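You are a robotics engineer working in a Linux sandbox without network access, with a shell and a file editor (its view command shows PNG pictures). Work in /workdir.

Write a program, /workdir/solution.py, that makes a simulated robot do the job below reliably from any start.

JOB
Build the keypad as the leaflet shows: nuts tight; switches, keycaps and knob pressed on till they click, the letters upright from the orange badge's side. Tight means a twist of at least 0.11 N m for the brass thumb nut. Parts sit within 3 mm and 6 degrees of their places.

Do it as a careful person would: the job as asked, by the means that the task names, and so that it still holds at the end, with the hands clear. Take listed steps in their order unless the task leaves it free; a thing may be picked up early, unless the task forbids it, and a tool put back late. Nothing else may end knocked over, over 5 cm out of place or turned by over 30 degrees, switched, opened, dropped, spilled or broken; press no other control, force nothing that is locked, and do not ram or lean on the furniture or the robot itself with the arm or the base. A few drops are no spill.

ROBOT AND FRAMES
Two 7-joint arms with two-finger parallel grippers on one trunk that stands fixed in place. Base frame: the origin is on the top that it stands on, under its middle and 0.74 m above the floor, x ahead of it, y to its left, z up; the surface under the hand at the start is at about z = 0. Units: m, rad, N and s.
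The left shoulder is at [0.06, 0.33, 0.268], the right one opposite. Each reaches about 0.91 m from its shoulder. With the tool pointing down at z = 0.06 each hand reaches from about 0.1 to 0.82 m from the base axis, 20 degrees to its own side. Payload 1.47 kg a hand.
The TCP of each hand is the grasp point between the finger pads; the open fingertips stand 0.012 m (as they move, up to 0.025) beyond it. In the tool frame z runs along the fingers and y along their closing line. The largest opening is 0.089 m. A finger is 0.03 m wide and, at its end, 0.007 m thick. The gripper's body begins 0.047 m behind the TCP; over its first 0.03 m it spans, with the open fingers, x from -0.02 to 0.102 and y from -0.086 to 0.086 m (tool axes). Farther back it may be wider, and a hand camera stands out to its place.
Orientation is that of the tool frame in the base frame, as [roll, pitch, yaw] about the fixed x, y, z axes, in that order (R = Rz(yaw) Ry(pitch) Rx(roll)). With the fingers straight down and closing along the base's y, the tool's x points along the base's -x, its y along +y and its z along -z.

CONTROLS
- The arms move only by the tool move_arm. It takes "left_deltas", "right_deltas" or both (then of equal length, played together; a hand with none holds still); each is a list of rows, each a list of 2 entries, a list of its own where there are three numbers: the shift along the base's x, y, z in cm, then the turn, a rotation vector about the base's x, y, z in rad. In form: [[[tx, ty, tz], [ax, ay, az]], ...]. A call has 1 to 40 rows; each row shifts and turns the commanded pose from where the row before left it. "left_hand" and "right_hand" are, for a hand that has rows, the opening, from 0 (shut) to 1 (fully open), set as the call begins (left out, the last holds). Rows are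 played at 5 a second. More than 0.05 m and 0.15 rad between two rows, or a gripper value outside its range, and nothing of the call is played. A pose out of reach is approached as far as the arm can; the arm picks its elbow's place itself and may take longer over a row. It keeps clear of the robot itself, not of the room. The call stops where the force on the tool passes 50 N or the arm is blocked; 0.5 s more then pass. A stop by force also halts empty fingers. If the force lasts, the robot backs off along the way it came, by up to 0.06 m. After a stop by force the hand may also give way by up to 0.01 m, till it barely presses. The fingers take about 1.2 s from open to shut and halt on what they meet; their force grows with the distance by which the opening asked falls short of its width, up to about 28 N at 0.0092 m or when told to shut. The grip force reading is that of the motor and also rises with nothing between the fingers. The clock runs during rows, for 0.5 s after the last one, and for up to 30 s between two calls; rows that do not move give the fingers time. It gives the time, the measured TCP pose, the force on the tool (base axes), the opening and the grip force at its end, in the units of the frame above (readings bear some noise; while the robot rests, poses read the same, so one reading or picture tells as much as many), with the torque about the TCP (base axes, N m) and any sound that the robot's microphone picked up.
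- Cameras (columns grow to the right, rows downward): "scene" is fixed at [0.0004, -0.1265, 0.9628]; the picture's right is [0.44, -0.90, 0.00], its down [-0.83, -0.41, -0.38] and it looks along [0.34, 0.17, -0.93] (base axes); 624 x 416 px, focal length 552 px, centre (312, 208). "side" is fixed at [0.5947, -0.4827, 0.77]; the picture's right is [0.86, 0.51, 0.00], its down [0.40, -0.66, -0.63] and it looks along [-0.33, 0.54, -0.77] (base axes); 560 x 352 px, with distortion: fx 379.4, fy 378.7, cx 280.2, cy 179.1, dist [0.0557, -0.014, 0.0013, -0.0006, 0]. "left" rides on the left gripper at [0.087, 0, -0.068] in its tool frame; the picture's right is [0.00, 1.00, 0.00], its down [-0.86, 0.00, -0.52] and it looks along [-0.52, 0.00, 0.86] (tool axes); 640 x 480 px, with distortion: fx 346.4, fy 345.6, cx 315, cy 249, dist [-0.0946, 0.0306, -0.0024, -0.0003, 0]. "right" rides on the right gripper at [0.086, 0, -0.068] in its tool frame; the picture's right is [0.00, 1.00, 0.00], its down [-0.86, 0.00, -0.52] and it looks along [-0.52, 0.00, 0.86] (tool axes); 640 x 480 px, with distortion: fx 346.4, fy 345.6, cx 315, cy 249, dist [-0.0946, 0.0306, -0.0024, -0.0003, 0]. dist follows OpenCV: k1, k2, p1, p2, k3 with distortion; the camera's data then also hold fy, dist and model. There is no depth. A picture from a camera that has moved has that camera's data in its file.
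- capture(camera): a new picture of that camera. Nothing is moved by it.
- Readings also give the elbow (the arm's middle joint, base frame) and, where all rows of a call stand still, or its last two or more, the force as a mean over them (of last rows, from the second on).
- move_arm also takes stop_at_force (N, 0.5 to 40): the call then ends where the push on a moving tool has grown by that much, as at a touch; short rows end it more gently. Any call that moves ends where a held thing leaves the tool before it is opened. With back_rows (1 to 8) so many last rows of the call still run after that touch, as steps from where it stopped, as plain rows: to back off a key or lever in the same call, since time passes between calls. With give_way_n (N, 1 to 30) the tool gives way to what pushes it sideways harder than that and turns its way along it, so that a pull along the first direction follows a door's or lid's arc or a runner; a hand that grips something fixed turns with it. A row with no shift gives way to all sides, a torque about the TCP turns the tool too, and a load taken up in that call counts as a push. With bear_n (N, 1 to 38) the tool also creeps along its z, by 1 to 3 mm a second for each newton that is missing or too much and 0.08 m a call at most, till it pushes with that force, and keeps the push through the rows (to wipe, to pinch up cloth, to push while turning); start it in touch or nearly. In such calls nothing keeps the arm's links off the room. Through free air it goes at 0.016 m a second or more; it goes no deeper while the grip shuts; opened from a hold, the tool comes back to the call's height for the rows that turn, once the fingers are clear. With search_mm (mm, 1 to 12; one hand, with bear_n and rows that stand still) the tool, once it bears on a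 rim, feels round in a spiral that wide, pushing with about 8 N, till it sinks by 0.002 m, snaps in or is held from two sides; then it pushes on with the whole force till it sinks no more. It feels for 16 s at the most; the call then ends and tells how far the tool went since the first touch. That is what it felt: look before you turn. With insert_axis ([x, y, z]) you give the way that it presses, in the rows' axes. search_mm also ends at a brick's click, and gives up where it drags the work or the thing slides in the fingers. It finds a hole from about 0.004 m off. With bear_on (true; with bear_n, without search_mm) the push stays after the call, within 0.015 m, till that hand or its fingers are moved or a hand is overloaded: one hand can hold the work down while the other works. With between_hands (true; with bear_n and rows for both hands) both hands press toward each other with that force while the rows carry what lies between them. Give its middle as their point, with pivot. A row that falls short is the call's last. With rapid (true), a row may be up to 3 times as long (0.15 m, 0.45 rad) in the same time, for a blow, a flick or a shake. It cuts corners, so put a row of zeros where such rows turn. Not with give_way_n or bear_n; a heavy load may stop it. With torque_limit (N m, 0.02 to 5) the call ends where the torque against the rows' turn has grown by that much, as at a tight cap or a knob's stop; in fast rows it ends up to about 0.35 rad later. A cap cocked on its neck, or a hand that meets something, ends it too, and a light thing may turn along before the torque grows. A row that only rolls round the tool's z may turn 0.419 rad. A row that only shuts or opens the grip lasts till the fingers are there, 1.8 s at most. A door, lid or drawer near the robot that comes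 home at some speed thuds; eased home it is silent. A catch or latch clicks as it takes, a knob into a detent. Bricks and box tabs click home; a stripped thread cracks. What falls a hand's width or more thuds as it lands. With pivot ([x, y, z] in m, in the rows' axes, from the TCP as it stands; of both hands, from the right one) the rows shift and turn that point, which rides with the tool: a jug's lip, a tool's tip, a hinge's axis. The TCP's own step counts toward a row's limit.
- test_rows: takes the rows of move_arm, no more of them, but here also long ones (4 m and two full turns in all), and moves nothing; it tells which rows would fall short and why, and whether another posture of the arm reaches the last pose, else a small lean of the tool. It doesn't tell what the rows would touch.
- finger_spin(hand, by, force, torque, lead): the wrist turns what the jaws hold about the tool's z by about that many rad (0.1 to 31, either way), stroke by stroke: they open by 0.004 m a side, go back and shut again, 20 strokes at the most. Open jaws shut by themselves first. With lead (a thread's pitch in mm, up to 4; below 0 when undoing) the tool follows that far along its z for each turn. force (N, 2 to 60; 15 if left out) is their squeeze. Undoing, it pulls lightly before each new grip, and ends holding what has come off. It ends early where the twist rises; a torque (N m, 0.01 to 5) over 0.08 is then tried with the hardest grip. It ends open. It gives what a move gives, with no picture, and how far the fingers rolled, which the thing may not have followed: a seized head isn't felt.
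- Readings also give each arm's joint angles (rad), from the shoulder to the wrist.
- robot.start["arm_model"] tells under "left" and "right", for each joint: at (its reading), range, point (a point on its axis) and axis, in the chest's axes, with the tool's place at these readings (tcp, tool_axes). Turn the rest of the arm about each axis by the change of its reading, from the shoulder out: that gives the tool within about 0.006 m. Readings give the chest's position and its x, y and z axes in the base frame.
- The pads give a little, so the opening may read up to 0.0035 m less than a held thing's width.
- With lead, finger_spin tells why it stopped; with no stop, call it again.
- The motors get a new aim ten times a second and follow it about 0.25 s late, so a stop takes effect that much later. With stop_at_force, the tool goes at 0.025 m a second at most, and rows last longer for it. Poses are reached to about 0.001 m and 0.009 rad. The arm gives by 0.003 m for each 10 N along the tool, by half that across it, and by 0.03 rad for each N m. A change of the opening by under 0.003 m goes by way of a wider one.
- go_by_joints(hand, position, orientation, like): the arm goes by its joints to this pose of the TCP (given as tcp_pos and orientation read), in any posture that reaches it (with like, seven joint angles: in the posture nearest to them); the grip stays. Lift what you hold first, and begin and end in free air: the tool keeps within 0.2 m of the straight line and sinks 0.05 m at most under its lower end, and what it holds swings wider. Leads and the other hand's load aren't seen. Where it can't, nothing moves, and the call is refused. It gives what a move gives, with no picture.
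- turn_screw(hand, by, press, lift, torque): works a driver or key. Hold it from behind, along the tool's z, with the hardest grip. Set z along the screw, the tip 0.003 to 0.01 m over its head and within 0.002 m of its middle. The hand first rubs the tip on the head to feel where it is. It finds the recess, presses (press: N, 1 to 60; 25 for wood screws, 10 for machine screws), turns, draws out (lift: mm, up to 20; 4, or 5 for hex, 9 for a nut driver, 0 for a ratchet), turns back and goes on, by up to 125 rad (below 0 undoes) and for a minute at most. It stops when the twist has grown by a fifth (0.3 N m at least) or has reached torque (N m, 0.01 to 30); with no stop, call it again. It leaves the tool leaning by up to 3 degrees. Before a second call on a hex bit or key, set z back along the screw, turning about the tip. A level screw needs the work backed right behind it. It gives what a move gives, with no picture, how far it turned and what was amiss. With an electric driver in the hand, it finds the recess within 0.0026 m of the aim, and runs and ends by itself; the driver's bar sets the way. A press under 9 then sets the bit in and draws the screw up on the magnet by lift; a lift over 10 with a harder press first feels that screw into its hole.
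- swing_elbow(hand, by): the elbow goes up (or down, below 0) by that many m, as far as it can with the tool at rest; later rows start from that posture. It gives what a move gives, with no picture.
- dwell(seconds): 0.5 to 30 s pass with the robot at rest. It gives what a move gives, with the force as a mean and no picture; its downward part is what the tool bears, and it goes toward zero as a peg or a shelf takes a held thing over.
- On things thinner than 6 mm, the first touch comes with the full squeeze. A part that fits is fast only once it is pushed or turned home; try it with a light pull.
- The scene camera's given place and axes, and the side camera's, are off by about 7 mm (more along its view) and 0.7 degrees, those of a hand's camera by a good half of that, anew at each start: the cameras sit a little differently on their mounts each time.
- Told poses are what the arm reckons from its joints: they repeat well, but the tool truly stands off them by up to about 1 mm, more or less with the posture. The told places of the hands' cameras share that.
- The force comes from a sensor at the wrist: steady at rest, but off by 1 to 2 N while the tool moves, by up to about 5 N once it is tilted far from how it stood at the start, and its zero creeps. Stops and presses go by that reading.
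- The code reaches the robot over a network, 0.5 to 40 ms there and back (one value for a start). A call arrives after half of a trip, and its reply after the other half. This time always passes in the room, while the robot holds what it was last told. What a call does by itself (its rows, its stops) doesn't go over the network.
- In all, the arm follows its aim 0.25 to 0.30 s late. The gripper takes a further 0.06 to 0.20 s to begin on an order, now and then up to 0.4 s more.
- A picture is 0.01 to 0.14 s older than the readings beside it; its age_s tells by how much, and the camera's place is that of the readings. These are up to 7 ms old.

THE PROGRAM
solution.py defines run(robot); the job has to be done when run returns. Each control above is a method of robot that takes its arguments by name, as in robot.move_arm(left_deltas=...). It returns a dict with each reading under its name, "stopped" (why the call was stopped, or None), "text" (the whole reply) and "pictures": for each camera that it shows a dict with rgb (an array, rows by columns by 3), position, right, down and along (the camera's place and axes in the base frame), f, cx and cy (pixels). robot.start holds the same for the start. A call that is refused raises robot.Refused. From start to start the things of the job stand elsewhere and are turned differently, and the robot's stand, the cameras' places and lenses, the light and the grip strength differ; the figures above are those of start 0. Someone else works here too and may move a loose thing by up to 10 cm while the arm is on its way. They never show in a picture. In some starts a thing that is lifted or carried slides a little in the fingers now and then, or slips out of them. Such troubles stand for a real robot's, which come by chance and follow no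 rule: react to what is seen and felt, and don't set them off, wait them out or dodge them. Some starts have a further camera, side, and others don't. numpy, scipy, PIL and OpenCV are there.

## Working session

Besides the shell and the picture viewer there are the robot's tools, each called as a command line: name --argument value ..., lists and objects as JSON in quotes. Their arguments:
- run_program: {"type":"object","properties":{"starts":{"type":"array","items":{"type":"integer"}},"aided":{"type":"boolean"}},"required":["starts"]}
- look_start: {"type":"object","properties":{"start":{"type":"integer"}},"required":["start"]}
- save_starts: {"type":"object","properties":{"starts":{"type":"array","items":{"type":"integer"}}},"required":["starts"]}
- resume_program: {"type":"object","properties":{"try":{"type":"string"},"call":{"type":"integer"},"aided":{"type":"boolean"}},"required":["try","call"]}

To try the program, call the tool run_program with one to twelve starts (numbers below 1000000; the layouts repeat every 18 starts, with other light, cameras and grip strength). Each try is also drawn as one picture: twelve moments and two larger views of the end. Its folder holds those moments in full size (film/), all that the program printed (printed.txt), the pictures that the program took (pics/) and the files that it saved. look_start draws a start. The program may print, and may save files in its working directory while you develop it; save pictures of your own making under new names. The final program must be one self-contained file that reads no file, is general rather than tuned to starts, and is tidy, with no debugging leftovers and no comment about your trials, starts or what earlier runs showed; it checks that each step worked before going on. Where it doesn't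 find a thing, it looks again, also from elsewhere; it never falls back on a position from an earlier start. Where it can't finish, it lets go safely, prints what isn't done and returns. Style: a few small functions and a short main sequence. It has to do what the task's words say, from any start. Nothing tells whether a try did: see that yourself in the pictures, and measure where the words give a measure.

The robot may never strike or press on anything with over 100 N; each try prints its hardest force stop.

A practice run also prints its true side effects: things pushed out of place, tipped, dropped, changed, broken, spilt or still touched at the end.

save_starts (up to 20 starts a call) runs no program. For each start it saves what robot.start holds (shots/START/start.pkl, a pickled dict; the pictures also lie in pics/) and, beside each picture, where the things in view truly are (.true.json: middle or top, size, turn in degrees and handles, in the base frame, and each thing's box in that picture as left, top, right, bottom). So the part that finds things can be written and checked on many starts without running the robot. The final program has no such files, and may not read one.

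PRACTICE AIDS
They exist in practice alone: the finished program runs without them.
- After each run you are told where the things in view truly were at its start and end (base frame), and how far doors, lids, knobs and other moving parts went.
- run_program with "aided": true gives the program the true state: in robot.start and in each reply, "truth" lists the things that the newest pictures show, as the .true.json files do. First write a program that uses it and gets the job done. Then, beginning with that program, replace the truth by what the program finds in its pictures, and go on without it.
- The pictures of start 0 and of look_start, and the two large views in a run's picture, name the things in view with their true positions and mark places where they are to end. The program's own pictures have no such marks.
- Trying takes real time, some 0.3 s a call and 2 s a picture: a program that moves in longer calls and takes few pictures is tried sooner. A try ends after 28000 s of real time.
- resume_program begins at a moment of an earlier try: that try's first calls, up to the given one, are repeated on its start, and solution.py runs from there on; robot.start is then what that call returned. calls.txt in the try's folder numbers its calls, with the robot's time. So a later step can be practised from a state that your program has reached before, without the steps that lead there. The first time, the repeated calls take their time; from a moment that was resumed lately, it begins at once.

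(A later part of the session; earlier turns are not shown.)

```bash
cd /workdir/dev; cat p3_room.py p4_arm.py p5_find.py
```

```text
# ------------------------------------------------------------------ the room

class Thing:
    """A part or a piece of the room, and where it was last seen."""

    def __init__(self, kind, T, shape=None):
        self.kind, self.pose, self.shape = kind, T, shape or SHAPES[kind]
        self.bodies = [solid for solid in self.shape if solid.half.min() > 0.1 * MM] or self.shape
        self.skin = np.vstack([solid.skin for solid in self.shape])
        self.middle, self.half = (self.skin.max(0) + self.skin.min(0)) / 2, (self.skin.max(0) - self.skin.min(0)) / 2
        self.grip, self.fitted, self.score = None, False, 0.0

    @property
    def centre(self):
        return apply(self.pose, self.middle)


class Room:
    """All that the arms have to keep clear of."""

    def __init__(self):
        self.trunk = Thing('trunk', pose(), TRUNK)
        self.things = [self.trunk]

    def all(self, kind):
        return [thing for thing in self.things if thing.kind == kind]

    def ground(self, points):
        """The height of the table or the board under the points."""
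        return sum(8 * MM * (np.abs(apply(inv(board.pose), points))[..., :2] < board.half[:2]).all(-1) for board in self.all('board'))

    def clearance(self, spheres, ignore=(), within=12 * MM):
        """The least gap between each stack of balls and the room, as far as it is under the reach given."""
        points, radii = spheres[..., :3], spheres[..., 3]
        gap = np.minimum.reduce([points[..., 2], 0.6 - np.abs(points[..., 1]), 0.64 - points[..., 0], radii + within]) - radii
        for thing in self.things:
            if thing not in ignore:
                reach = np.abs(thing.pose[:3, :3]) @ thing.half + within
                near = np.logical_and.reduce([np.abs(points[..., k] - thing.centre[k]) < reach[k] + radii for k in range(3)])
                if near.any():
                    local, r = apply(inv(thing.pose), points[near]), radii[near]
                    gap[near] = np.minimum.reduce([gap[near]] + [s.distance(local, r + within) - r for s in thing.bodies])
        return gap.min(-1, initial=within)

    def hidden(self, eyes, point):
        """From which of the eyes something tall stands before the point."""
        rays = point + np.linspace(0.25, 1, 12)[:, None] * (eyes - point)[:, None]
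        return self.clearance(balls(rays, 9 * MM)) < 0


# ------------------------------------------------------------------ arms

class Arm:
    """The kinematics of one arm, for a whole stack of postures at once."""

    def __init__(self, start, side):
        model, chest = start['arm_model'][side], np.array(start['chest position'])
        self.at, self.range = np.array(model['at']), np.array(model['range'])
        self.points, self.axes = model['point'] + chest, unit(np.array(model['axis']))
        self.tool = with_axes(model['tcp'] + chest, model['tool_axes'])

    def place(self, q):
        """The tool's pose, a point on each joint's axis and that axis."""
        T, points, axes = np.tile(np.eye(4), (len(q), 1, 1)), [], []
        for point, axis, angle in zip(self.points, self.axes, (q - self.at).T):
            points.append(apply(T, point))
            axes.append(T[:, :3, :3] @ axis)
            T = T @ pose(point) @ about(axis, angle) @ pose(-point)
        return T @ self.tool, np.stack(points, 1), np.stack(axes, 1)

    def solve(self, T, swivel=0.0):
        """Postures with the elbow up for these tool poses, and how far each is from a joint's limit."""
        out = T[:, :3, 3] - 0.2 * T[:, :3, 2] - self.points[0]
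        q = np.tile([0, 0, swivel, 2.0, 0, 1.14, 0], (len(T), 1))
        q[:, 0] = self.axes[0, 2] * np.arctan2(out[:, 1], out[:, 0])
        now, _, axes = self.place(q)
        q[:, 6] = np.arctan2((np.cross(now[:, :3, 0], T[:, :3, 0]) * axes[:, 6]).sum(1), (now * T)[:, :3, 0].sum(1))
        for _ in range(14):
            now, points, axes = self.place(q)
            error = np.c_[T[:, :3, 3] - now[:, :3, 3], 0.3 * turn_between(now, T)]
            J = np.concatenate([np.cross(axes, now[:, None, :3, 3] - points), 0.3 * axes], 2)
            J[:, 2] = 0
            step = (J @ np.linalg.solve(J.swapaxes(1, 2) @ J + 1e-4 * np.eye(6), error[..., None]))[..., 0]
            q = q + step / np.maximum(1, np.abs(step).max(1, keepdims=True) / 0.5)
        q[:, [0, 4, 6]] = (q[:, [0, 4, 6]] + np.pi) % (2 * np.pi) - np.pi
        spare = np.minimum(q - self.range[:, 0], self.range[:, 1] - q).min(1)
        return q, np.where(norm(error, axis=1) < MM, spare, -1)

    def balls(self, q):
        """Balls over the elbow, the forearm and the wrist."""
        points = self.place(q)[1]
        forearm = points[:, 3:4] + np.linspace(0, 1, 5)[:, None] * (points[:, 5:6] - points[:, 3:4])
        return balls(forearm, [0.105, 0.08, 0.065, 0.06, 0.06])


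# Where the camera is meant to sit on the hand, the postures' margin, and a row that stands still.
MOUNT = with_axes([86.6 * MM, 0, -67.7 * MM], [[0, 1, 0], [-0.856, 0, -0.517], [-0.517, 0, 0.856]])
SPARE, STILL = 0.025, [[0, 0, 0], [0, 0, 0]]


def hand_pose(at, yaw=0.0, lean=0.0):
    """Fingers down; at yaw 0 the camera is on the robot's side, and a lean above 0 raises it."""
    return pose(at) @ about(Z, yaw) @ DOWN @ about(Y, lean)


class Hand:
    """One arm with its gripper and camera."""

    def __init__(self, robot, side, room):
        self.robot, self.side, self.room, self.arm = robot, side, room, Arm(robot.start, side)
        self.sign = 1 if side == 'left' else -1
        self.reply, self.mount, self.load, self.other, self.parked = robot.start, MOUNT, None, None, False
        self.aim = self.tool

    def read(self, name):
        return np.array(self.reply[f'{self.side}_{name}'])

    @property
    def tool(self):
        return pose(self.read('tcp_pos'), Rotation.from_euler('xyz', self.read('orientation')).as_rotvec())

    @property
    def width(self):
        return float(self.read('width'))

    def look(self):
        return View(self.robot.capture(camera=self.side)['pictures'][self.side], self.tool, self.mount, self.width)

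    def line(self, T, step=25 * MM, **options):
        """Moves straight to the pose. Tells whether it got there."""
        shift, turn = T[:3, 3] - self.aim[:3, 3], turn_between(self.aim, T)
        count = int(np.clip(np.ceil(max(norm(shift) / step, norm(turn) / 0.14)), 1, 40))
        rows = [[(100 * shift / count).tolist(), (turn / count).tolist()]] * count
        self.reply = self.robot.move_arm(**{self.side + '_deltas': rows}, **options)
        arrived = not self.reply['stopped'] and 'out of reach' not in self.reply['text']
        self.aim, self.parked = T if arrived and 'search_mm' not in options else self.tool, False
        return arrived

    def grip(self, width):
        self.line(self.aim, **{self.side + '_hand': float(np.clip(width / OPEN, 0, 1))})

    def balls(self, width=None):
        """The hand with what it holds, in the tool frame."""
        own = hand_balls(self.width if width is None else width)
        return np.vstack([own, balls(apply(self.load.grip, self.load.skin), 0)]) if self.load else own

    def clearance(self, q, T, width=None, margin=0.0, ignore=()):
        """The least gap between the room and this arm, for each of its postures."""
        own = self.balls(width)
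        hand = self.room.clearance(balls(apply(T, own[:, :3]), np.maximum(own[:, 3], margin)), (self.load, *ignore))
        return np.minimum(hand, self.room.clearance(self.arm.balls(q), (self.load, self.room.trunk)))

    def ways(self, goal):
        """Ways from here to a posture that keep clear of the room, the shortest first."""
        start = self.read('joint angles')
        home = self.arm.solve(hand_pose([[0.3, 0.17 * self.sign, 0.2]], np.pi))[0][0]
        middle = (start + goal) / 2
        at_start, at_goal = np.r_[home[:6], start[6]], np.r_[home[:6], goal[6]]
        ways = [[goal]] + [[np.r_[(middle + share * (home - middle))[:6], roll], goal]
                           for share in (0.4, 1) for roll in (middle[6], start[6], goal[6])] + [[at_start, at_goal, goal]]
        for way in ways:
            q = np.vstack([np.linspace(a, b, int(np.abs(b - a).max() / 0.06) + 3)[1:-1] for a, b in zip([start] + way, way)])
            q = q[np.minimum(np.abs(q - start).max(1), np.abs(q - goal).max(1)) > 0.05]
            if not len(q) or self.clearance(q, self.arm.place(q)[0], margin=10 * MM).min() > 0:
                yield way

    def travel(self, T, q):
        """Goes through free air to the pose, in that posture. Tells whether it got there."""
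        if self.other.mount is not MOUNT and not self.other.parked:
            self.other.park()
        for way in self.ways(q):
            try:
                for posture, stop in zip(way, [*self.arm.place(np.array(way))[0][:-1], T]):
                    self.reply = self.robot.go_by_joints(
                        hand=self.side, position=stop[:3, 3].tolist(), like=posture.tolist(),
                        orientation=Rotation.from_matrix(stop[:3, :3]).as_euler('xyz').tolist())
                    self.aim, self.parked = stop, False
            except self.robot.Refused:
                return False
            if not self.reply['stopped']:
                return True
            self.aim = self.tool
            return False
        return False

    def go(self, poses, costs=0.0, tries=8):
        """Travels to the best of the poses that can be reached, and gives its index."""
        q, spare = self.arm.solve(poses)
        costs = costs + 0.1 * norm(q - self.read('joint angles'), axis=1)
        good = np.flatnonzero(spare > SPARE)
        good = good[np.argsort(costs[good])][:150]
        good = good[self.clearance(q[good], poses[good], margin=10 * MM) > 0]
        for i in good[:tries]:
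            if self.travel(poses[i], q[i]):
                return i
        raise Trouble(f'the {self.side} arm finds no way to where it is needed')

    def park(self):
        self.parked = True
        self.go(hand_pose([0.27, 0.44 * self.sign, 0.27], turns(8)))
        self.parked = True

    def look_at(self, point, shun=(), distance=0.13):
        """A close picture of the point, if possible from another side than the eyes to be shunned."""
        yaw, lean, ray, extra = grid(turns(12), np.array([0, -20, 20, 35]) * DEG, np.array([28, 42]) * DEG, [0, 0.04, 0.1]).T
        sight = np.c_[-np.sin(ray), 0 * ray, np.cos(ray)] * (distance + extra)[:, None]
        poses = hand_pose(point, yaw, lean) @ pose(-sight - self.mount[:3, 3])
        eyes = apply(poses, self.mount[:3, 3])
        rays = unit(eyes - point)
        costs = 12 * extra + np.abs(lean) + 3 * np.abs(np.arccos(rays[:, 2]) - 28 * DEG) + 9 * self.room.hidden(eyes, point)
        for eye in shun:
            costs += 4 * np.maximum(0.8 - norm(rays - unit(eye - point), axis=1), 0)
        self.go(poses, costs)
        return self.look()


# ------------------------------------------------------------------ finding things

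# The parts of the kit and how many there are of each.
LONG = ['base', 'foam', 'circuit', 'plate']
KIT = {**dict.fromkeys(LONG, 1), 'nut': 2, 'switch': 5, **dict.fromkeys(CAPS, 1), 'knob': 1}


@lru_cache(None)
def middle_of(kind):
    return Thing(kind, pose()).middle


@lru_cache(None)
def speckles(kind, count):
    """About so many points on the kind's outer faces, with their normals, sorted by paint."""
    shape, found = SHAPES[kind], {}
    step = np.sqrt(sum(ConvexHull(solid.corners).area for solid in shape) / count)
    for solid in shape:
        points, normals = solid.surface(step)
        gaps = [other.distance(points + 0.03 * MM * normals, MM) for other in shape]
        if solid.paint != 'hole':
            found.setdefault(solid.paint, []).append(np.c_[points, normals][np.min(gaps, 0) > 0])
    return {paint: np.float32(np.vstack(rows)) for paint, rows in found.items()}


def colour_score(views, kind, poses, count):
    """How well the pictures show the kind's paints where it would be at each of the poses; about 1 at best."""
    parts, poses, total = speckles(kind, count), np.float32(poses), 0
    eyes = apply(inv(poses), np.float32([view.eye for view in views])) - np.float32(middle_of(kind))
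    far = norm(eyes, axis=-1, keepdims=True)
    eyes *= far.reshape(-1, len(views), 1).mean(0) ** 2 / far ** 3
    for paint, rows in parts.items():
        points = apply(poses, rows[:, :3])
        for k, view in enumerate(views):
            facing = np.maximum(eyes[..., k, :] @ rows[:, 3:].T, 0)
            total += (facing * view.evidence(paint, view.pixels(points))).sum(-1)
    return total * 4 / sum(map(len, parts.values())) / len(views)


def climb(views, kind, poses, stride, count=150, rounds=9):
    """Improves the poses on the colour score, by steps up to the stride along and about their axes.
    Gives those that did best, the best first, with their scores."""
    middle = pose(middle_of(kind))
    moving = np.diag(stride)[np.flatnonzero(stride)]
    for scale in np.geomspace(1, 0.15, rounds):
        steps = scale * np.vstack([np.zeros(6), moving, -moving])
        scores = colour_score(views, kind, poses[:, None] @ middle @ pose(steps[:, :3], steps[:, 3:]) @ inv(middle), count)
        up, down = np.split(scores[:, 1:] - scores[:, :1], 2, axis=1)
        step = (up - down) / (np.maximum(-2 * (up + down), np.abs(up - down)) + 1e-3) @ moving * scale
        poses = poses @ middle @ pose(step[:, :3], step[:, 3:]) @ inv(middle)
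        poses = poses[np.argsort(-scores.max(1))[:max(6, int(0.7 * len(poses)))]]
    scores = colour_score(views, kind, poses, count)
    return poses[np.argsort(-scores)], np.sort(scores)[::-1]


class Plan:
    """The table from above, pieced together from pictures."""
    CELL = 2 * MM

    def __init__(self, views, room):
        xs, ys = np.arange(0, 0.62, self.CELL), np.arange(-0.6, 0.6, self.CELL)
        self.points = grid(xs, ys, [0]).reshape(len(xs), len(ys), 3)
        self.points[..., 2] = room.ground(self.points) + 9 * MM
        self.views, self.pixels = views, [view.pixels(np.float32(self.points)) for view in views]
        self.weights = [np.float32(unit(view.eye - self.points)[..., 2] ** 6) for view in views]

    def explain(self, things):
        for view in self.views:
            view.explain(things)

    def evidence(self, paints):
        total, shown = 0, 0.03
        for view, pixels, weight in zip(self.views, self.pixels, self.weights):
            total += weight * np.max([view.evidence(paint, pixels) for paint in paints], 0)
            shown += weight * view.unexplained.take(pixels)
        return total / shown

    def patches(self, paints, half, yaws, count):
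        """Poses of the rectangles of that half size which stand out most in these paints."""
        evidence, rim = self.evidence(paints), 8 * MM
        cells = np.arange(-int((norm(half) + rim) / self.CELL) - 1, int((norm(half) + rim) / self.CELL) + 2)
        offsets = grid(cells, cells, [0]).reshape(len(cells), len(cells), 3) * self.CELL
        merits = []
        for yaw in yaws:
            out = (np.abs(apply(about(Z, -yaw), offsets))[..., :2] - half).max(-1)
            inside, around = out < 0, (out > 2 * MM) & (out < rim)
            merits.append(cv2.filter2D(evidence, -1, np.float32(inside / inside.sum() - 0.6 * around / around.sum())))
        merit, best, found = np.max(merits, 0), np.argmax(merits, 0), []
        while merit.max() > 0.55 and len(found) < count:
            cell = np.unravel_index(merit.argmax(), merit.shape)
            found.append((pose(self.points[cell], yaws[best[cell]] * Z), merit.max()))
            merit[norm(self.points - self.points[cell], axis=2) < 1.5 * half.min()] = -9
        return found

    def heaps(self):
        """Bodies that cover the heaps of cloth."""
        for paint in ('red', 'orange', 'mustard', 'green'):
            mask = cv2.morphologyEx(np.uint8(cv2.blur(self.evidence([paint]), (5, 5)) > 0.2), cv2.MORPH_OPEN, np.ones((15, 15)))
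            count, labels = cv2.connectedComponents(mask)
            for k in range(1, count):
                foot = self.points[labels == k] * [1, 1, 0]
                yield Thing('cloth', pose(), [Solid(paint, foot, foot + 20 * MM * Z, 0.6 * foot + 0.4 * foot.mean(0) + 70 * MM * Z)])

    def nearest(self, point, count=4):
        """The pictures that show the point best."""
        shown = [view for view in self.views if view.shows(view.project(point), 12)]
        return sorted(shown, key=lambda view: norm(view.eye - point) - view.unexplained.take(view.pixels(point)))[:count]


def rough_poses(views, kind, point, count):
    """Poses of a small part near the point, upright ones first, with their colour scores."""
    centred = pose(-middle_of(kind))
    upright = pose(point + grid([-3, 3], [-3, 3], [0]) * MM)[:, None] @ about(Z, np.array([0, 30, 60]) * DEG)
    tumbled = about(Z, turns(8))[:, None, None] @ about(X, np.array([35, 90, 130, 180]) * DEG)[:, None] @ about(Z, [0, 45 * DEG])
    first, scores = climb(views, kind, upright.reshape(-1, 4, 4) @ centred, [4 * MM] * 3 + [0, 0, 0.3], count)
    others, more = climb(views, kind, pose(apply(first[0], -centred[:3, 3])) @ tumbled.reshape(-1, 4, 4) @ centred,
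                         [2.5 * MM] * 3 + [0.3] * 3, count)
    return np.vstack([first[:1], others]), np.r_[scores[0], more - 0.08]


def long_pose(views, kind, T):
    """The pose of a long part near T, the right way round, with the share of its edges that were found."""
    guesses = T @ pose(grid([-8, 8], [-4, 4], [0]) * MM)
    poses, scores = climb(views, kind, guesses, [6 * MM, 5 * MM, 4 * MM, 0.12, 0.04, 0.05], 1200)
    fits = [fit_edges(views, SHAPES[kind], poses[0] @ about(Z, turn), [3 * MM] * 3 + [0.1, 0.03, 0.03], step=2 * MM)
            for turn in turns(2)]
    details = [fit_edges(views, SHAPES[kind][1:], T, [0.5 * MM] * 3 + [0.002] * 3, (2, 2), 0.5 * MM)[1] for T, _ in fits]
    return *fits[np.argmax(details)], scores[0], details


def find_furniture(plan, room):
    board = plan.patches(['wood'], np.array([0.28, 0.125]), np.arange(-102, -77, 3) * DEG, 1)[0][0][None] @ along(Z, -9 * MM)
    board = climb(plan.views, 'board', board, [4 * MM, 4 * MM, 0, 0, 0, 0.02], 3000)[0][0]
    board = fit_edges(plan.views, SHAPES['board'][:1], board, [3 * MM, 3 * MM, 1e-5, 1e-4, 1e-4, 0.02], step=5 * MM)[0]
    guesses = board @ pose(grid(np.linspace(-0.16, 0.16, 9), [0.145, 0.185], [0]))
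    leaflet = climb(plan.views, 'leaflet', guesses, [20 * MM, 20 * MM, 0, 0, 0, 0.08], 2000)[0][0]
    room.things += [Thing('board', board), Thing('leaflet', leaflet)]


def find_parts(plan, room):
    """Finds the parts that the room does not know of, and the heaps of cloth."""
    missing = {kind: count - len(room.all(kind)) for kind, count in KIT.items()}
    for kind in filter(missing.get, LONG):
        plan.explain(room.things)
        part = Thing(kind, pose())
        for T, merit in plan.patches([part.shape[0].paint], part.half[:2], turns(72)[:36], 1):
            part.merit=merit
            part.pose, share, part.score, det = long_pose(plan.nearest(T[:3, 3]), kind, T @ along(Z, -5 * MM))
        room.things.append(part)
    plan.explain(room.things)
    room.things += plan.heaps()
    plan.explain(room.things)
    suspects = []
    for kind in (kind for kind in KIT if missing[kind] and kind not in LONG):
        for T, merit in plan.patches(list(speckles(kind, 80)), np.full(2, 8 * MM), [0.0], 14):
            views = plan.nearest(T[:3, 3])
            if views:
                poses, scores = rough_poses(views, kind, T[:3, 3], 80)
                suspects.append(Thing(kind, poses[scores.argmax()]))
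                suspects[-1].score = scores.max() * merit; suspects[-1].merit=merit
    room.suspects = sorted(suspects, key=lambda part: -part.score)
    for part in room.suspects:
        if missing[part.kind] and part.score > 0.2 and all(norm(part.centre - other.centre) > 10 * MM for other in room.things):
            room.things.append(part)
            missing[part.kind] -= 1


# Each keycap's legend, its width in mm, and whether it is paler (1) or darker (-1) than the cap.
LEGENDS = {'red': ('ESC', 11.6, 1), 'green': ('GO', 8.6, 1), 'yellow': ('ON', 8.2, -1), 'blue': ('UP', 7.8, 1),
           'white': ('RUN', 11.6, -1)}


@lru_cache(None)
def lettering(kind):
    """A picture of the keycap's legend, with 4 pixels to the mm."""
    word, width, ink = LEGENDS[kind]
    page = cv2.putText(np.zeros((160, 400), np.uint8), word, (20, 120), cv2.FONT_HERSHEY_SIMPLEX, 4, 255, 16)
    x, y, w, h = cv2.boundingRect(page)
    half = round(width * 2)
    letters = cv2.resize(np.float32(page[y:y + h, x:x + w]), (2 * half, 18), interpolation=cv2.INTER_AREA)
    return ink * cv2.GaussianBlur(np.pad(letters, ((5, 5), (25 - half, 25 - half))), (0, 0), 1.2)


def read_legend(views, kind, T):
    """The keycap's pose, turned so that its legend reads best, and how well it does."""
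    face = (grid(14 - np.arange(-2, 30) - 0.5, np.arange(-2, 52) + 0.5 - 25, [48])[:, [1, 0, 2]] * MM / 4).reshape(32, 54, 3)
    poses, matches = T @ about(Z, turns(4)), np.zeros(4)
    views = [view for view in views if unit(view.eye - T[:3, 3]) @ T[:3, 2] > 0.3]
    for k, turned in enumerate(poses):
        for view in views:
            patch = sample(view.rgb, view.project(apply(turned, face))).mean(2)
            matches[k] += (cv2.matchTemplate(patch, lettering(kind), cv2.TM_CCOEFF_NORMED).max() - 0.55) / len(views)
    return poses[matches.argmax()], matches.max(), matches


def close_pose(views, kind, point, blockers=()):
    """The pose of a small part near the point and the share of its edges that were found."""
    found = []
    poses = rough_poses(views, kind, point, 250)[0][:5]
    for k, T in enumerate([*poses, *poses @ pose(middle_of(kind)) @ about(X, np.pi) @ pose(-middle_of(kind))]):
        slack = [2 * MM] * 3 + [0.2 if k else 0.004] * 2 + [0.2]
        T, share = fit_edges(views, SHAPES[kind], T, slack, (7, 5, 4, 3, 2, 2), 0.7 * MM, blockers)
        match = 0; m=None
        if kind in CAPS:
            T, match, m = read_legend(views, kind, T)
        colour = colour_score(views, kind, T[None], 250)[0]
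        found.append((share + 0.5 * match + 0.3 * colour + 0.08 * (k == 0), T, share, colour, m))
    return sorted(found, key=lambda f: -f[0])
```

```bash
cd /workdir/dev; for f in e1.py fake.py lab.py load.py mk.sh o.sh spy.py t.py t2.py ../tmp/v4.py ../tmp/v7.py ../tmp/v11.py ../tmp/truth.py; do echo "#### $f"; cat $f; done; echo; echo "#### m2"; cat ../old/m2.py
```

```text
#### e1.py
def run(robot):
    robot = Spy(robot); room = Room()
    hands = [Hand(robot, s, room) for s in ('left', 'right')]
    hands[0].other, hands[1].other = hands[1], hands[0]
    T0 = robot.start['truth']
    for h in hands:
        h.line(hand_pose([0.3, 0.3 * h.sign, 0.3]), 0.04)
    for h in hands: h.parked=True
    for h in hands: h.park()
    for h in hands:
        for n,(x, y, yaw) in enumerate(((0.3, 0.09, 0), (0.3, 0.3, 20), (0.28, 0.36, 180), (0.23, 0.1, 180))):
            h.go(hand_pose([[x, y * h.sign, 0.27]], yaw * DEG * h.sign))
            if n == 0:
                shots = []
                for w in (0.022, 0.05, OPEN):
                    h.grip(w); robot.tag = 'finger'; v = h.look(); shots.append((robot.last_pic, h.width))
                h.mount, miss, cnt = fit_mount(shots, MOUNT); print('mount', (inv(MOUNT) @ h.mount)[:3, 3] * 1e3, round(miss, 2), cnt)
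            robot.tag = 'survey'; h.look()
            T0 = T0 + [t for t in robot.truth if not any(u['name'] == t['name'] and np.allclose(u['centre'], t['centre'], atol=0.004) for u in T0)]
    foam = [t for t in T0 if 'foam' in t['name']][0]['centre']
    board = pose([foam[0] - 0.09, foam[1] - 0.07, 0], -90 * DEG * Z)
    room.things += [Thing('board', board), Thing('leaflet', board @ pose([-0.04, 0.14, 0]), [Solid('paper', ring(0, 520, 200, at=(0, 97)), ring(262, 520, 3, at=(0, 149)))])]
    for t in sorted(T0, key=lambda t: -t['centre'][1]):
        print('PART', t['name'], t['centre'], t['yaw'], t['tilt'])
        c = np.array(t['centre']); h = hands[int(c[1] < 0)]; robot.tag = t; eyes = []
        try:
            for k in range(2):
                eyes.append(h.look_at(c, eyes, 0.13 if max(t['size']) < 0.05 else 0.2).eye)
        except Trouble as e: print('TROUBLE', e)
    for h in hands: h.park()
#### fake.py
import pickle, numpy as np, sys, os
sys.path.insert(0,'/workdir'); os.chdir('/workdir/tmp')
import solution as S
from scipy.spatial.transform import Rotation
import json,glob
class Fake:
    class Refused(Exception): pass
    def __init__(s,n):
        s.start=pickle.load(open(f'/workdir/shots/{n}/start.pkl','rb')); s.st=dict(s.start); s.st['text']=''; s.st['stopped']=None
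        j=json.load(open(glob.glob(f'/workdir/shots/{n}/**/*scene*.true.json',recursive=True)[0])); s.start['truth']=s.st['truth']=j if isinstance(j,list) else j['things']
    def capture(s,camera): return dict(pictures={camera:s.start['pictures'][camera]},truth=s.start['truth'])
    def move_arm(s,**k): return dict(s.st)
    def go_by_joints(s,hand,position,orientation,like):
        s.st[hand+'_tcp_pos']=position; s.st[hand+'_orientation']=orientation; s.st[hand+'_joint angles']=like; return dict(s.st)
S.run(Fake(int(sys.argv[1])))
#### lab.py
exec(open('/workdir/dev/load.py').read())
KIND={'keypad base':'base','foam strip':'foam','keypad circuit board':'circuit','switch plate':'plate','brass thumb nut':'nut','key switch':'switch','volume knob':'knob',**{c+' keycap':c for c in CAPS}}
def true_pose(t): return pose([*t['centre'][:2],t['foot_top_z'][0]],t['yaw']*DEG*Z)
def board_of(L):
    f=[t for l in L for t in (l['truth'] or []) if 'foam' in t['name']][0]['centre']
    return pose([f[0]-0.09,f[1]-0.07,0],-90*DEG*Z)
RUNS=[f'018_start{s}' for s in (19,21,25,26,29,30,34,35)]
#### load.py
import sys, pickle, glob, time, json, os
for f in sorted(glob.glob('/workdir/dev/p[0-9]_*.py')): exec(compile(open(f).read(),f,'exec'))
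np.set_printoptions(precision=3, suppress=True, linewidth=200)
def told_cam(p): return with_axes(p['position'],[p['right'],p['down'],p['along']])
def told_tool(r,h): return pose(r[h+'_tcp_pos'],Rotation.from_euler('xyz',r[h+'_orientation']).as_rotvec())
def overlay(v,items,box=None,k=3,step=1.5*MM):
    """items: (shape,T)"""
    uv=np.vstack([v.edge_points(s,T,step,[])[1] for s,T in items]+[np.zeros((0,2))])
    if box is None: box=(0,0,640,480)
    elif np.isscalar(box): c=(uv.max(0)+uv.min(0))/2 if len(uv) else np.array([320,240]); box=(c[0]-box,c[1]-box,c[0]+box,c[1]+box)
    x0,y0=int(box[0]),int(box[1]); w,h=int(round(box[2]-box[0])),int(round(box[3]-box[1]))
    im=cv2.warpAffine(v.rgb[:,:,::-1].astype(np.uint8),np.array([[k,0,-k*x0+(k-1)/2],[0,k,-k*y0+(k-1)/2]],float),(k*w,k*h),flags=cv2.INTER_CUBIC)
    for u in uv: cv2.circle(im,tuple(np.round((k*(u-[x0,y0])+(k-1)/2)*16).astype(int)),12,(255,0,255),-1,cv2.LINE_AA,4)
    return im
def sheet(ims,cols,path='/workdir/tmp/a.png'):
    h=max(i.shape[0] for i in ims); w=max(i.shape[1] for i in ims)
    out=np.zeros((-(-len(ims)//cols)*h,cols*w,3),np.uint8)
    for n,i in enumerate(ims): out[n//cols*h:n//cols*h+i.shape[0],n%cols*w:n%cols*w+i.shape[1]]=i
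    cv2.imwrite(path,out)
def text(im,s,y=12):
    im=np.ascontiguousarray(im); cv2.putText(im,s,(2,y),0,0.42,(0,0,0),3); cv2.putText(im,s,(2,y),0,0.42,(255,255,255),1); return im
def read_log(run):
    out=[]
    with open(glob.glob(f'/workdir/runs/{run}/log.pkl')[0],'rb') as f:
        while True:
            try: out.append(pickle.load(f))
            except Exception: return out
def view_of(l):
    p=dict(l['pic']); p['rgb']=cv2.imdecode(p['rgb'],1); return View(p,l['tool'],l['mount'],l['width'])
def ps(T): return f'{(T[:3,3]*1e3).round(1)} {np.degrees(Rotation.from_matrix(T[:3,:3]).as_euler("xyz")).round(1)}'
def rectify(v,F,a,b,k=2.0,ticks=20,gamma=0.7):
    """plane x-y of frame F; a,b ranges in mm; a runs right, b runs up"""
    A=np.arange(a[0],a[1],1/k); B=np.arange(b[1],b[0],-1/k)
    P=np.stack([*np.meshgrid(A,B),np.zeros((len(B),len(A)))],-1)*MM
    uv=v.project(apply(F,P)).astype(np.float32)
    im=cv2.remap(np.uint8(255*(v.rgb[:,:,::-1]/255)**gamma),uv,None,cv2.INTER_CUBIC)
    if ticks:
        o=im.copy()
        for x in range(-1000,1000,ticks):
            if a[0]<=x<a[1]: cv2.line(o,(int((x-a[0])*k),0),(int((x-a[0])*k),len(B)),(255,0,255),1); cv2.putText(im,str(x),(int((x-a[0])*k)+1,10),0,0.3,(0,0,255)); cv2.putText(o,str(x),(int((x-a[0])*k)+1,10),0,0.3,(0,0,255))
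            if b[0]<=x<b[1]: cv2.line(o,(0,int((b[1]-x)*k)),(len(A),int((b[1]-x)*k)),(255,0,255),1); cv2.putText(im,str(x),(1,int((b[1]-x)*k)-1),0,0.3,(0,0,255)); cv2.putText(o,str(x),(1,int((b[1]-x)*k)-1),0,0.3,(0,0,255))
        im=cv2.addWeighted(im,0.7,o,0.3,0)
    return im
#### mk.sh
#!/bin/bash
cd /workdir; cat dev/p[0-9]_*.py > solution.py; for f in "$@"; do cat dev/$f.py >> solution.py; done; python3 -m py_compile solution.py; wc -l solution.py
#### o.sh
#!/bin/bash
cat $(ls -d /workdir/runs/$1 | head -1)/out.txt | sed 's/ q \[[^]]*\]//; s/; the commanded pose now lies.*tool got//' | cut -c1-${2:-400}
#### spy.py


import pickle, sys, time
np.set_printoptions(precision=1, suppress=True, linewidth=200)
def ps(T): return f'{T[:3,3]*1e3} {np.degrees(Rotation.from_matrix(T[:3,:3]).as_euler("xyz"))}'
class Spy:
    def __init__(s, robot):
        s.r, s.start, s.Refused, s.n, s.log, s.truth, s.t0 = robot, robot.start, robot.Refused, 0, [], None, time.time()
        sys.stdout = open('out.txt', 'w', buffering=1); s.file = open('log.pkl', 'wb'); s.pics = 0
    def __getattr__(s, name):
        def call(**kw):
            s.n += 1; t = time.time()
            h = kw.get('hand') or kw.get('camera') or ('left' if 'left_deltas' in kw else 'right')
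            brief = {k: (round(v, 3) if isinstance(v, float) else v) for k, v in kw.items() if k not in ('hand', 'camera', 'position', 'orientation', 'like') and 'deltas' not in k}
            try: r = getattr(s.r, name)(**kw)
            except s.Refused as e:
                print(f'  #{s.n} {name} {h[0]} REFUSED', np.array(kw.get('position', [0]))*1e3, np.array(kw.get('like',[0])).round(2).tolist(), str(e)[:150]); raise
            if r.get('truth'): s.truth = r['truth']
            if name == 'capture': s.last_pic = r['pictures'][h]; return r
            if name == 'test_rows': print(f'  #{s.n} test', r['text'][:300].replace('\n', ' | ')); return r
            extra = [l[:110] for l in r['text'].split('\n') if not l.startswith(('left_', 'right_', 'chest', 'time', 'stopped', 'left joints', 'right joints'))]
            T = pose(r[h + '_tcp_pos'], Rotation.from_euler('xyz', r[h + '_orientation']).as_rotvec())
            print(f'  #{s.n} {name[:2]} {h[0]} {T[:3,3]*1e3} yaw {np.degrees(np.arctan2(T[1,1],T[0,1]))-90:.0f} lean {np.degrees(np.arcsin(T[2,0])):.0f} {brief or ""} F{np.array(r[h+"_force"])} Tz {r[h+"_ft_torque"][2]} w {r[h+"_width"]*1e3:.1f}',
                  f'q {np.array(r[h+"_joint angles"]).round(2).tolist()} el {r[h+"_elbow"][1]:.2f} t {r["time_s"]:.0f}/{time.time()-s.t0:.0f}/{time.process_time():.0f}', (r['stopped'] or '')[:60], extra or '')
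            return r
        return call
_look = Hand.look
def look(self):
    v = _look(self); s = self.robot; p = dict(s.last_pic); p['rgb'] = cv2.imencode('.png', p['rgb'])[1]; v.number = s.pics; s.pics += 1
    pickle.dump(dict(pic=p, cam=self.side, tool=v.tool, mount=self.mount, width=self.width, truth=s.truth, call=s.n, tag=getattr(s, 'tag', '')), s.file); s.file.flush()
    print(f'  #{s.n} picture {v.number}')
    return v
Hand.look = look
#### t.py
exec(open('/workdir/dev/lab.py').read())
L=read_log(RUNS[3]); V=[view_of(l) for l in L if l['tag']=='survey']; B=board_of(L)
for nm,box,(a,b) in (('red',(0.17,0.33,0.42,0.58),(1,2)),('yellow',(0.24,0.40,-0.52,-0.4),(5,6))):
    xs,ys=np.arange(box[0],box[1],0.001),np.arange(box[2],box[3],0.001); g=grid(xs,ys); C=[]; zs=np.arange(0,0.15,0.003)
    for z in zs:
        I=[sample(V[i].rgb.mean(2),V[i].project(np.c_[g,np.full(len(g),z)])).reshape(len(xs),-1) for i in (a,b)]
        I=[np.log(i+5) for i in I]; I=[i-cv2.GaussianBlur(i,(0,0),4) for i in I]; G=lambda x:cv2.GaussianBlur(x,(0,0),8)
        C.append(G(I[0]*I[1])/np.sqrt(G(I[0]**2)*G(I[1]**2)))
    C=np.array(C); H=np.where(C.max(0)>0.7,zs[C.argmax(0)]*1e3,-1); print(nm); print(H[::16,::14].astype(int))
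# board size
for r in RUNS[:4]:
    L=read_log(r); V=[view_of(l) for l in L if l['tag']=='survey']; B=board_of(L); out=[]
    for p,n in ((np.c_[np.linspace(-.25,.25,60),np.full(60,.123)],Y),(np.c_[np.linspace(-.25,.25,60),np.full(60,-.123)],-Y),(np.c_[np.full(60,.279),np.linspace(-.1,.1,60)],X),(np.c_[np.full(60,-.279),np.linspace(-.1,.1,60)],-X)):
        e=[]
        for v in V:
            P=np.c_[p,np.full(60,.008)]
            if (apply(inv(B),v.eye)-P.mean(0))@n>0: continue
            s=np.arange(-8,8,.25); uv=v.project(apply(B,(P[:,None]+s[:,None]*MM*n).reshape(-1,3))); w=sample(v.rgb[...,0],uv).reshape(60,-1); ok=v.shows(uv).reshape(60,-1).all(1)
            e+=list(s[np.diff(w,axis=1).argmin(1)][ok]+.125)
        out.append(np.median(e))
    print(r,np.round(out,1))
#### t2.py
exec(open('/workdir/dev/lab.py').read())
S=pickle.load(open('tmp/tones.pkl','rb')); ims=[]
for k,x in sorted(S.items()):
    for ax,rng in ((0,(2.5,6.3)),(2,(-0.9,0.9))):
        H=np.histogram2d(-x[:,ax],x[:,1],(190,230),((-rng[1],-rng[0]),(-1.8,2.8)))[0]
        im=np.uint8(255-255*np.clip(np.log1p(H)/np.log1p(H.max()*0.5),0,1)); im=cv2.cvtColor(im,cv2.COLOR_GRAY2BGR)
        for g in (-1,0,1,2): im[::3,int((g+1.8)*50)]=(255,100,100)
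        for g in ((3,4,5,6) if ax==0 else (-0.5,0,0.5)): im[int((rng[1]-g)/(rng[1]-rng[0])*190),::3]=(255,100,100)
        im[:,0]=0; im[0]=0
        ims.append(text(im,k+(' L' if ax==0 else ' G')))
    print(k,len(x),np.median(x,0).round(2),(np.diff(np.percentile(x,[16,84],axis=0),axis=0)[0]/2).round(2))
sheet(ims,8)
#### ../tmp/v4.py
exec(open('/workdir/dev/lab.py').read())
ims=[]
for r in sys.argv[1:] or RUNS:
    L=read_log(r); S=[l for l in L if l['tag']=='survey']; V=[view_of(l) for l in S]; t=time.time()
    room=Room(); plan=Plan(V,room); plan.explain(room.things); find_furniture(plan,room); plan=Plan(V,room); find_parts(plan,room)
    print(r,'t',round(time.time()-t,1),len(room.suspects),len(room.all('cloth')))
    TT=[t for l in S for t in l['truth'] if t['name'] in KIND]; out=''
    for p in room.things:
        if p.kind in KIT:
            c=[t for t in TT if KIND[t['name']]==p.kind]; t=min(c,key=lambda t:norm(t['centre']-p.centre)) if c else None
            out+=f' {p.kind} {p.score:.2f}/{getattr(p,"merit",0):.2f} '+(f'e{norm(p.centre-t["centre"])*1e3:.0f} t{tilt(p.pose)/DEG:.0f}/{t["tilt"]}' if t else str((p.centre*1e3).round().tolist()))+(' FLIP' if p.kind in LONG and np.cos(np.arctan2(p.pose[1,0],p.pose[0,0])-t['yaw']*DEG)<0 else '')+';'
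    print(out)
    print('   next',[(p.kind,round(float(p.score),2),round(float(p.merit),2),int(min(norm(p.centre-o.centre) for o in room.things)*1e3)) for p in room.suspects if p not in room.things and not any(norm(p.centre-o.centre)<0.01 for o in room.all(p.kind))][:7])
#### ../tmp/v7.py
exec(open('/workdir/dev/lab.py').read())
import itertools
rng=np.random.default_rng(0); ims=[]
for r in sys.argv[2:] or RUNS:
    L=read_log(r); C=[l for l in L if isinstance(l['tag'],dict)]; print(r)
    for _,g in itertools.groupby(C,key=lambda l:str(l['tag'])):
        g=list(g); t=g[0]['tag']; kind=KIND.get(t['name'])
        if kind is None or kind in LONG or kind not in sys.argv[1]: continue
        now=[u for u in g[-1]['truth'] if u['name']==t['name'] and norm(np.subtract(u['centre'],t['centre']))<0.002]
        V=[view_of(l) for l in g]; t0=time.time()
        for v in V: v.explain([Room().trunk])
        F=close_pose(V,kind,np.array(t['centre'])+rng.normal(size=3)*0.002); m,T,share,col,leg=F[0]
        e=(apply(T,middle_of(kind))-t['centre'])*1e3; dy=(np.degrees(np.arctan2(T[1,0],T[0,0]))-t['yaw']+180)%360-180
        if kind=='switch': dy=(dy+45)%90-45
        alt=[f for f in F if f[1][:3,2]@T[:3,2]<0.95]
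        print(f'  {kind:7} n{len(V)} {"" if now else "MOVED"} e{e.round(1)} tilt {tilt(T)/DEG:.0f}/{t["tilt"]} dy {dy if kind not in ("nut","knob") else 0:.0f} share {share:.2f} col {col:.2f}',leg.round(2) if leg is not None else '',f'alt -{m-alt[0][0]:.2f} t{tilt(alt[0][1])/DEG:.0f}' if alt else '',f'{time.time()-t0:.1f}s')
        ims+=[text(overlay(v,[(SHAPES[kind],T)],box=45,k=2),r[-2:]) for v in V]
sheet(ims,10)
#### ../tmp/v11.py
exec(open('/workdir/dev/lab.py').read())
import itertools
ims=[]
for r in RUNS:
    L=read_log(r); C=[l for l in L if isinstance(l['tag'],dict)]; print(r)
    SV=[view_of(l) for l in L if l['tag']=='survey']
    room=Room(); plan=Plan(SV,room); plan.explain(room.things); find_furniture(plan,room); plan=Plan(SV,room); find_parts(plan,room)
    for _,g in itertools.groupby(C,key=lambda l:str(l['tag'])):
        g=list(g); t=g[0]['tag']; kind=KIND.get(t['name'])
        if kind not in LONG: continue
        part=room.all(kind)[0]
        V=[view_of(l) for l in g]; t0=time.time()
        for v in V: v.explain([o for o in room.things if o is not part])
        T,share,col,det=long_pose(V,kind,part.pose)
        e=(apply(T,middle_of(kind))-t['centre'])*1e3; dy=(np.degrees(np.arctan2(T[1,0],T[0,0]))-t['yaw']+180)%360-180
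        print(f'  {kind:7} n{len(V)} e{e.round(1)} tilt {tilt(T)/DEG:.1f}/{t["tilt"]} dy {dy:.1f} share {share:.2f} col {col:.2f}',np.round(det,2),f'{time.time()-t0:.1f}s')
        if kind=='circuit': ims+=[text(overlay(v,[(SHAPES[kind],T)],k=1,step=3*MM),r[-2:]) for v in V]
sheet([cv2.resize(i,None,fx=0.7,fy=0.7,interpolation=cv2.INTER_AREA) for i in ims],4)
#### ../tmp/truth.py
import json,glob,sys
def truth(s):
    out={}
    for f in sorted(glob.glob(f'shots/{s}/pics/*.true.json')):
        for t in json.load(open(f))['things']:
            out[(t['name'],tuple(t['centre']))]=t
    return list(out.values())
if __name__=='__main__':
  for s in range(18):
    T=truth(s)
    print('==',s,len(T))
    line=[]
    for t in T:
        n=t['name'].replace('keypad ','').replace('brass thumb ','').replace(' keycap','').replace('key ','')
        c=t['centre']
        line.append(f"{n}({c[0]*1000:.0f},{c[1]*1000:.0f},{c[2]*1000:.0f};{t['yaw']:.0f}"+(f";TILT{t['tilt']} {t['size']}" if t['tilt'] else '')+')')
    print(' '.join(line))

#### m2
LEVELS={'foam':0.0117,'circuit board':0.0147,'plate':0.0163}; TOP=0.0213
def stack(level):
    s=list(SHAPES['base'])
    for k,z in LEVELS.items():
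        if z<level-1e-4: s+=[Solid(o.paint,o.corners+[0,0,z]) for o in SHAPES[k]]
    return s
def resume(robot,start,run):
    st=pickle.load(open(f'/workdir/shots/{start}/start.pkl','rb'))
    robot.start['arm_model']=st['arm_model']; robot.start['chest position']=st['chest position']
    b=Dv(robot); b.mount=pickle.load(open(f'/workdir/runs/{run}/mount.pkl','rb'))
    return b
def exact(b,h,T,up=0.006,tol=0.25e-3,tries=4):
    aim=T.copy()
    for k in range(tries):
        b.line(h,aim); n=b.now(h)
        e=T[:3,3]-n[:3,3]; w=rotvec(T[:3,:3]@n[:3,:3].T)
        if np.hypot(*e[:2])<tol and abs(w[2])<0.005: break
        if k<tries-1:
            aim=pose(e*[0.7,0.7,0])@aim
            b.line(h,pose([0,0,up])@aim)
    return aim
def pick(b,h,key,T,w,tipz,yaws,squeeze=0.02):
    sh=SHAPES[key]
    for yaw in yaws:
        G=T@pose([0,0,tipz+tip_reach(w)],yaw*Z)@pose(turn=DOWN)
        if b.travel(h,pose([0,0,0.06])@G): break
    b.grip(h,w+0.02)
    v=b.look(h,key); T,q=fit_edges([v],sh,T,[4*MM,4*MM,0.5*MM,0.004,0.004,0.1],(8,5,3,2,2),0.7*MM); print(key,ps(T),q); b.snap(key,v,[(sh,T)])
    T=upright(T); G=T@pose([0,0,tipz+tip_reach(w)],yaw*Z)@pose(turn=DOWN)
    b.grip(h,w+0.008)
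    b.line(h,pose([0,0,0.015])@G); b.line(h,G,step=0.005,stop_at_force=4)
    b.grip(h,w-squeeze); b.by(h,[0,0,0]); H=inv(b.now(h))@T; print('H0',ps(H))
    b.by(h,[0,0,60])
    v=b.look(h,'held'); T,q=fit_edges([v],sh,v.tool@H,[2*MM,0.5*MM,1*MM,0.01,0.03,0.01],(6,4,3,2,2),0.7*MM); H=inv(v.tool)@T; print('held',ps(H),q); b.snap('held',v,[(sh,T)])
    return H
def over(b,h,key,H,B,place):
    sh=SHAPES[key]; st=stack(1)
    P=B@place@inv(H)
    b.travel(h,pose([0,0,0.05])@P)
    v=b.look(h,'over'); T,q=fit_edges([v],sh,v.tool@H,[2*MM,0.5*MM,1*MM,0.01,0.03,0.01],(4,3,2,2),0.7*MM); H=inv(v.tool)@T; print('held',ps(H),q)
    B,q=fit_edges([v],st,B,FLAT,(6,4,3,2,2),1.5*MM,[(T,sh)]); print('base',ps(B),q); b.snap('over',v,[(sh,T),(st,B)])
    return H,upright(B)
def at(x,y,z=0,yaw=0): return pose([x*MM,y*MM,z*MM],np.radians(yaw)*Z)
def call(b,h,name,**kw):
    b.last=getattr(b.r,name)(**kw); b.show(h,name); b.goal[h]=b.now(h)
def tr(b,h,*names):
    l=b.cap(h); print('   TRUTH',[(t['name'][-6:],t['centre'],t['yaw'],t['tilt'],t['foot_top_z']) for t in l['truth'] if any(n in t['name'] for n in names) and abs(t['centre'][0]-0.315)<0.03 and abs(t['centre'][1])<0.11])
def roll(b,h,a,step,**kw):
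    n=int(np.ceil(abs(a)/step)); R0=b.now(h)[:3,:3]
    b.last=b.r.move_arm(**{h+'_deltas':[[[0,0,0],[0,0,-a/n]]]*n},**kw); b.goal[h]=b.now(h)
    b.show(h,f'roll {a} {kw} went {-rotvec(b.now(h)[:3,:3]@R0.T)[2]:.3f}')
def pick2(b,h,key,T,w,tipz,turns,dx=0.0,squeeze=0.02,slack=4):
    """grasp closing along the part's y (turned by one of turns), offset dx along the part's x"""
    sh=SHAPES[key]; ok=False
    for turn,flip in turns:
        L=pose(turn=turn*Z)@pose([dx,0,tipz+tip_reach(w)],flip*np.pi*Z)@pose(turn=DOWN)
        if b.travel(h,pose([0,0,0.06])@T@L): ok=True; break
    assert ok
    b.grip(h,w+0.02)
    v=b.look(h,key); T,q=fit_edges([v],sh,T,[slack*MM,slack*MM,0.5*MM,0.004,0.004,0.1],(16,12,8,5,3,2,2)[0 if slack>4 else 2:],0.7*MM); print(key,ps(T),q); b.snap(key,v,[(sh,T)])
    T=upright(T); G=T@L
    b.grip(h,w+0.008)
    b.line(h,pose([0,0,0.015])@G); b.line(h,G,step=0.005,stop_at_force=4)
    b.grip(h,w-squeeze); b.by(h,[0,0,0]); H=inv(b.now(h))@T@pose(turn=turn*Z); print('H0',ps(H))
    b.by(h,[0,0,60])
    v=b.look(h,'held'); T,q=fit_edges([v],sh,v.tool@H,[2*MM,1*MM,1*MM,0.01,0.03,0.01],(6,4,3,2,2),0.7*MM); H=inv(v.tool)@T; print('held',ps(H),q); b.snap('held',v,[(sh,T)])
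    return H
def put(b,h,key,H,B,x,z0,z1,force):
    H,B=over(b,h,key,H,B,at(x,0,z0))
    aim=exact(b,h,B@at(x,0,z0)@inv(H),tries=2)
    v=b.look(h,'near'); b.snap('near',v,[(SHAPES[key],v.tool@H),(stack(1),B)])
    b.line(h,pose([0,0,(z1-z0)*MM-0.002])@aim,step=0.001,stop_at_force=4)
    print('z above base',(inv(B)@b.now(h)@H)[:3,3]*1e3); tr(b,h,key)
    for f in force:
        b.by(h,[0,0,0],tail=5,bear_n=f); b.goal[h]=b.now(h)
        print('z above base',(inv(B)@b.now(h)@H)[:3,3]*1e3); tr(b,h,key)
    v=b.look(h,'down'); b.snap('down',v,[(SHAPES[key],v.tool@H),(stack(1),B)])
    b.grip(h,b.last[h+'_width']+0.008); b.by(h,[0,0,60]); tr(b,h,key)
    v=b.look(h,'done'); b.snap('done',v,[(SHAPES[key],B@at(x,0,z1))])
    return B
def put2(b,h,key,H,B,x,z0,z1,force,yaw=0):
    H,B=over(b,h,key,H,B,at(x,0,z0,yaw))
    aim=exact(b,h,B@at(x,0,z0,yaw)@inv(H),tries=2)
    v=b.look(h,'near'); b.snap('near',v,[(SHAPES[key],v.tool@H),(stack(1),B)])
    b.line(h,pose([0,0,(z1-z0)*MM-0.002])@aim,step=0.001,stop_at_force=3)
    print('z above base',(inv(B)@b.now(h)@H)[:3,3]*1e3); tr(b,h,key)
    for f in force:
        b.by(h,[0,0,-14],step=0.0005,stop_at_force=f)
        print('z above base',(inv(B)@b.now(h)@H)[:3,3]*1e3); tr(b,h,key)
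    v=b.look(h,'down'); b.snap('down',v,[(SHAPES[key],v.tool@H),(stack(1),B)])
    b.grip(h,b.last[h+'_width']+0.008); b.by(h,[0,0,60]); tr(b,h,key)
    v=b.look(h,'done'); b.snap('done',v,[(SHAPES[key],B@at(x,0,z1))])
    return B
def put3(b,h,key,H,B,x,z0,off=(0,0),f0=12):
    H,B=over(b,h,key,H,B,at(x,0,z0))
    aim=exact(b,h,B@at(x+off[0],off[1],z0)@inv(H),tries=1)
    b.line(h,pose([0,0,-0.012])@aim,step=0.001,stop_at_force=3)
    print('z above base',(inv(B)@b.now(h)@H)[:3,3]*1e3); tr(b,h,'key')
    b.by(h,[0,0,0],tail=2,bear_n=f0,search_mm=3); b.goal[h]=b.now(h)
    print('z above base',(inv(B)@b.now(h)@H)[:3,3]*1e3); tr(b,h,'key')
    for f in (15,19):
        if 'heard' in b.last['text']: break
        b.by(h,[0,0,0],tail=5,bear_n=f); b.goal[h]=b.now(h); print('z above base',(inv(B)@b.now(h)@H)[:3,3]*1e3)
    b.grip(h,b.last[h+'_width']+0.008); b.by(h,[0,0,60]); b.goal[h]=b.now(h); tr(b,h,'key')
    v=b.look(h,'done'); b.snap('done',v,[])
    return B
```

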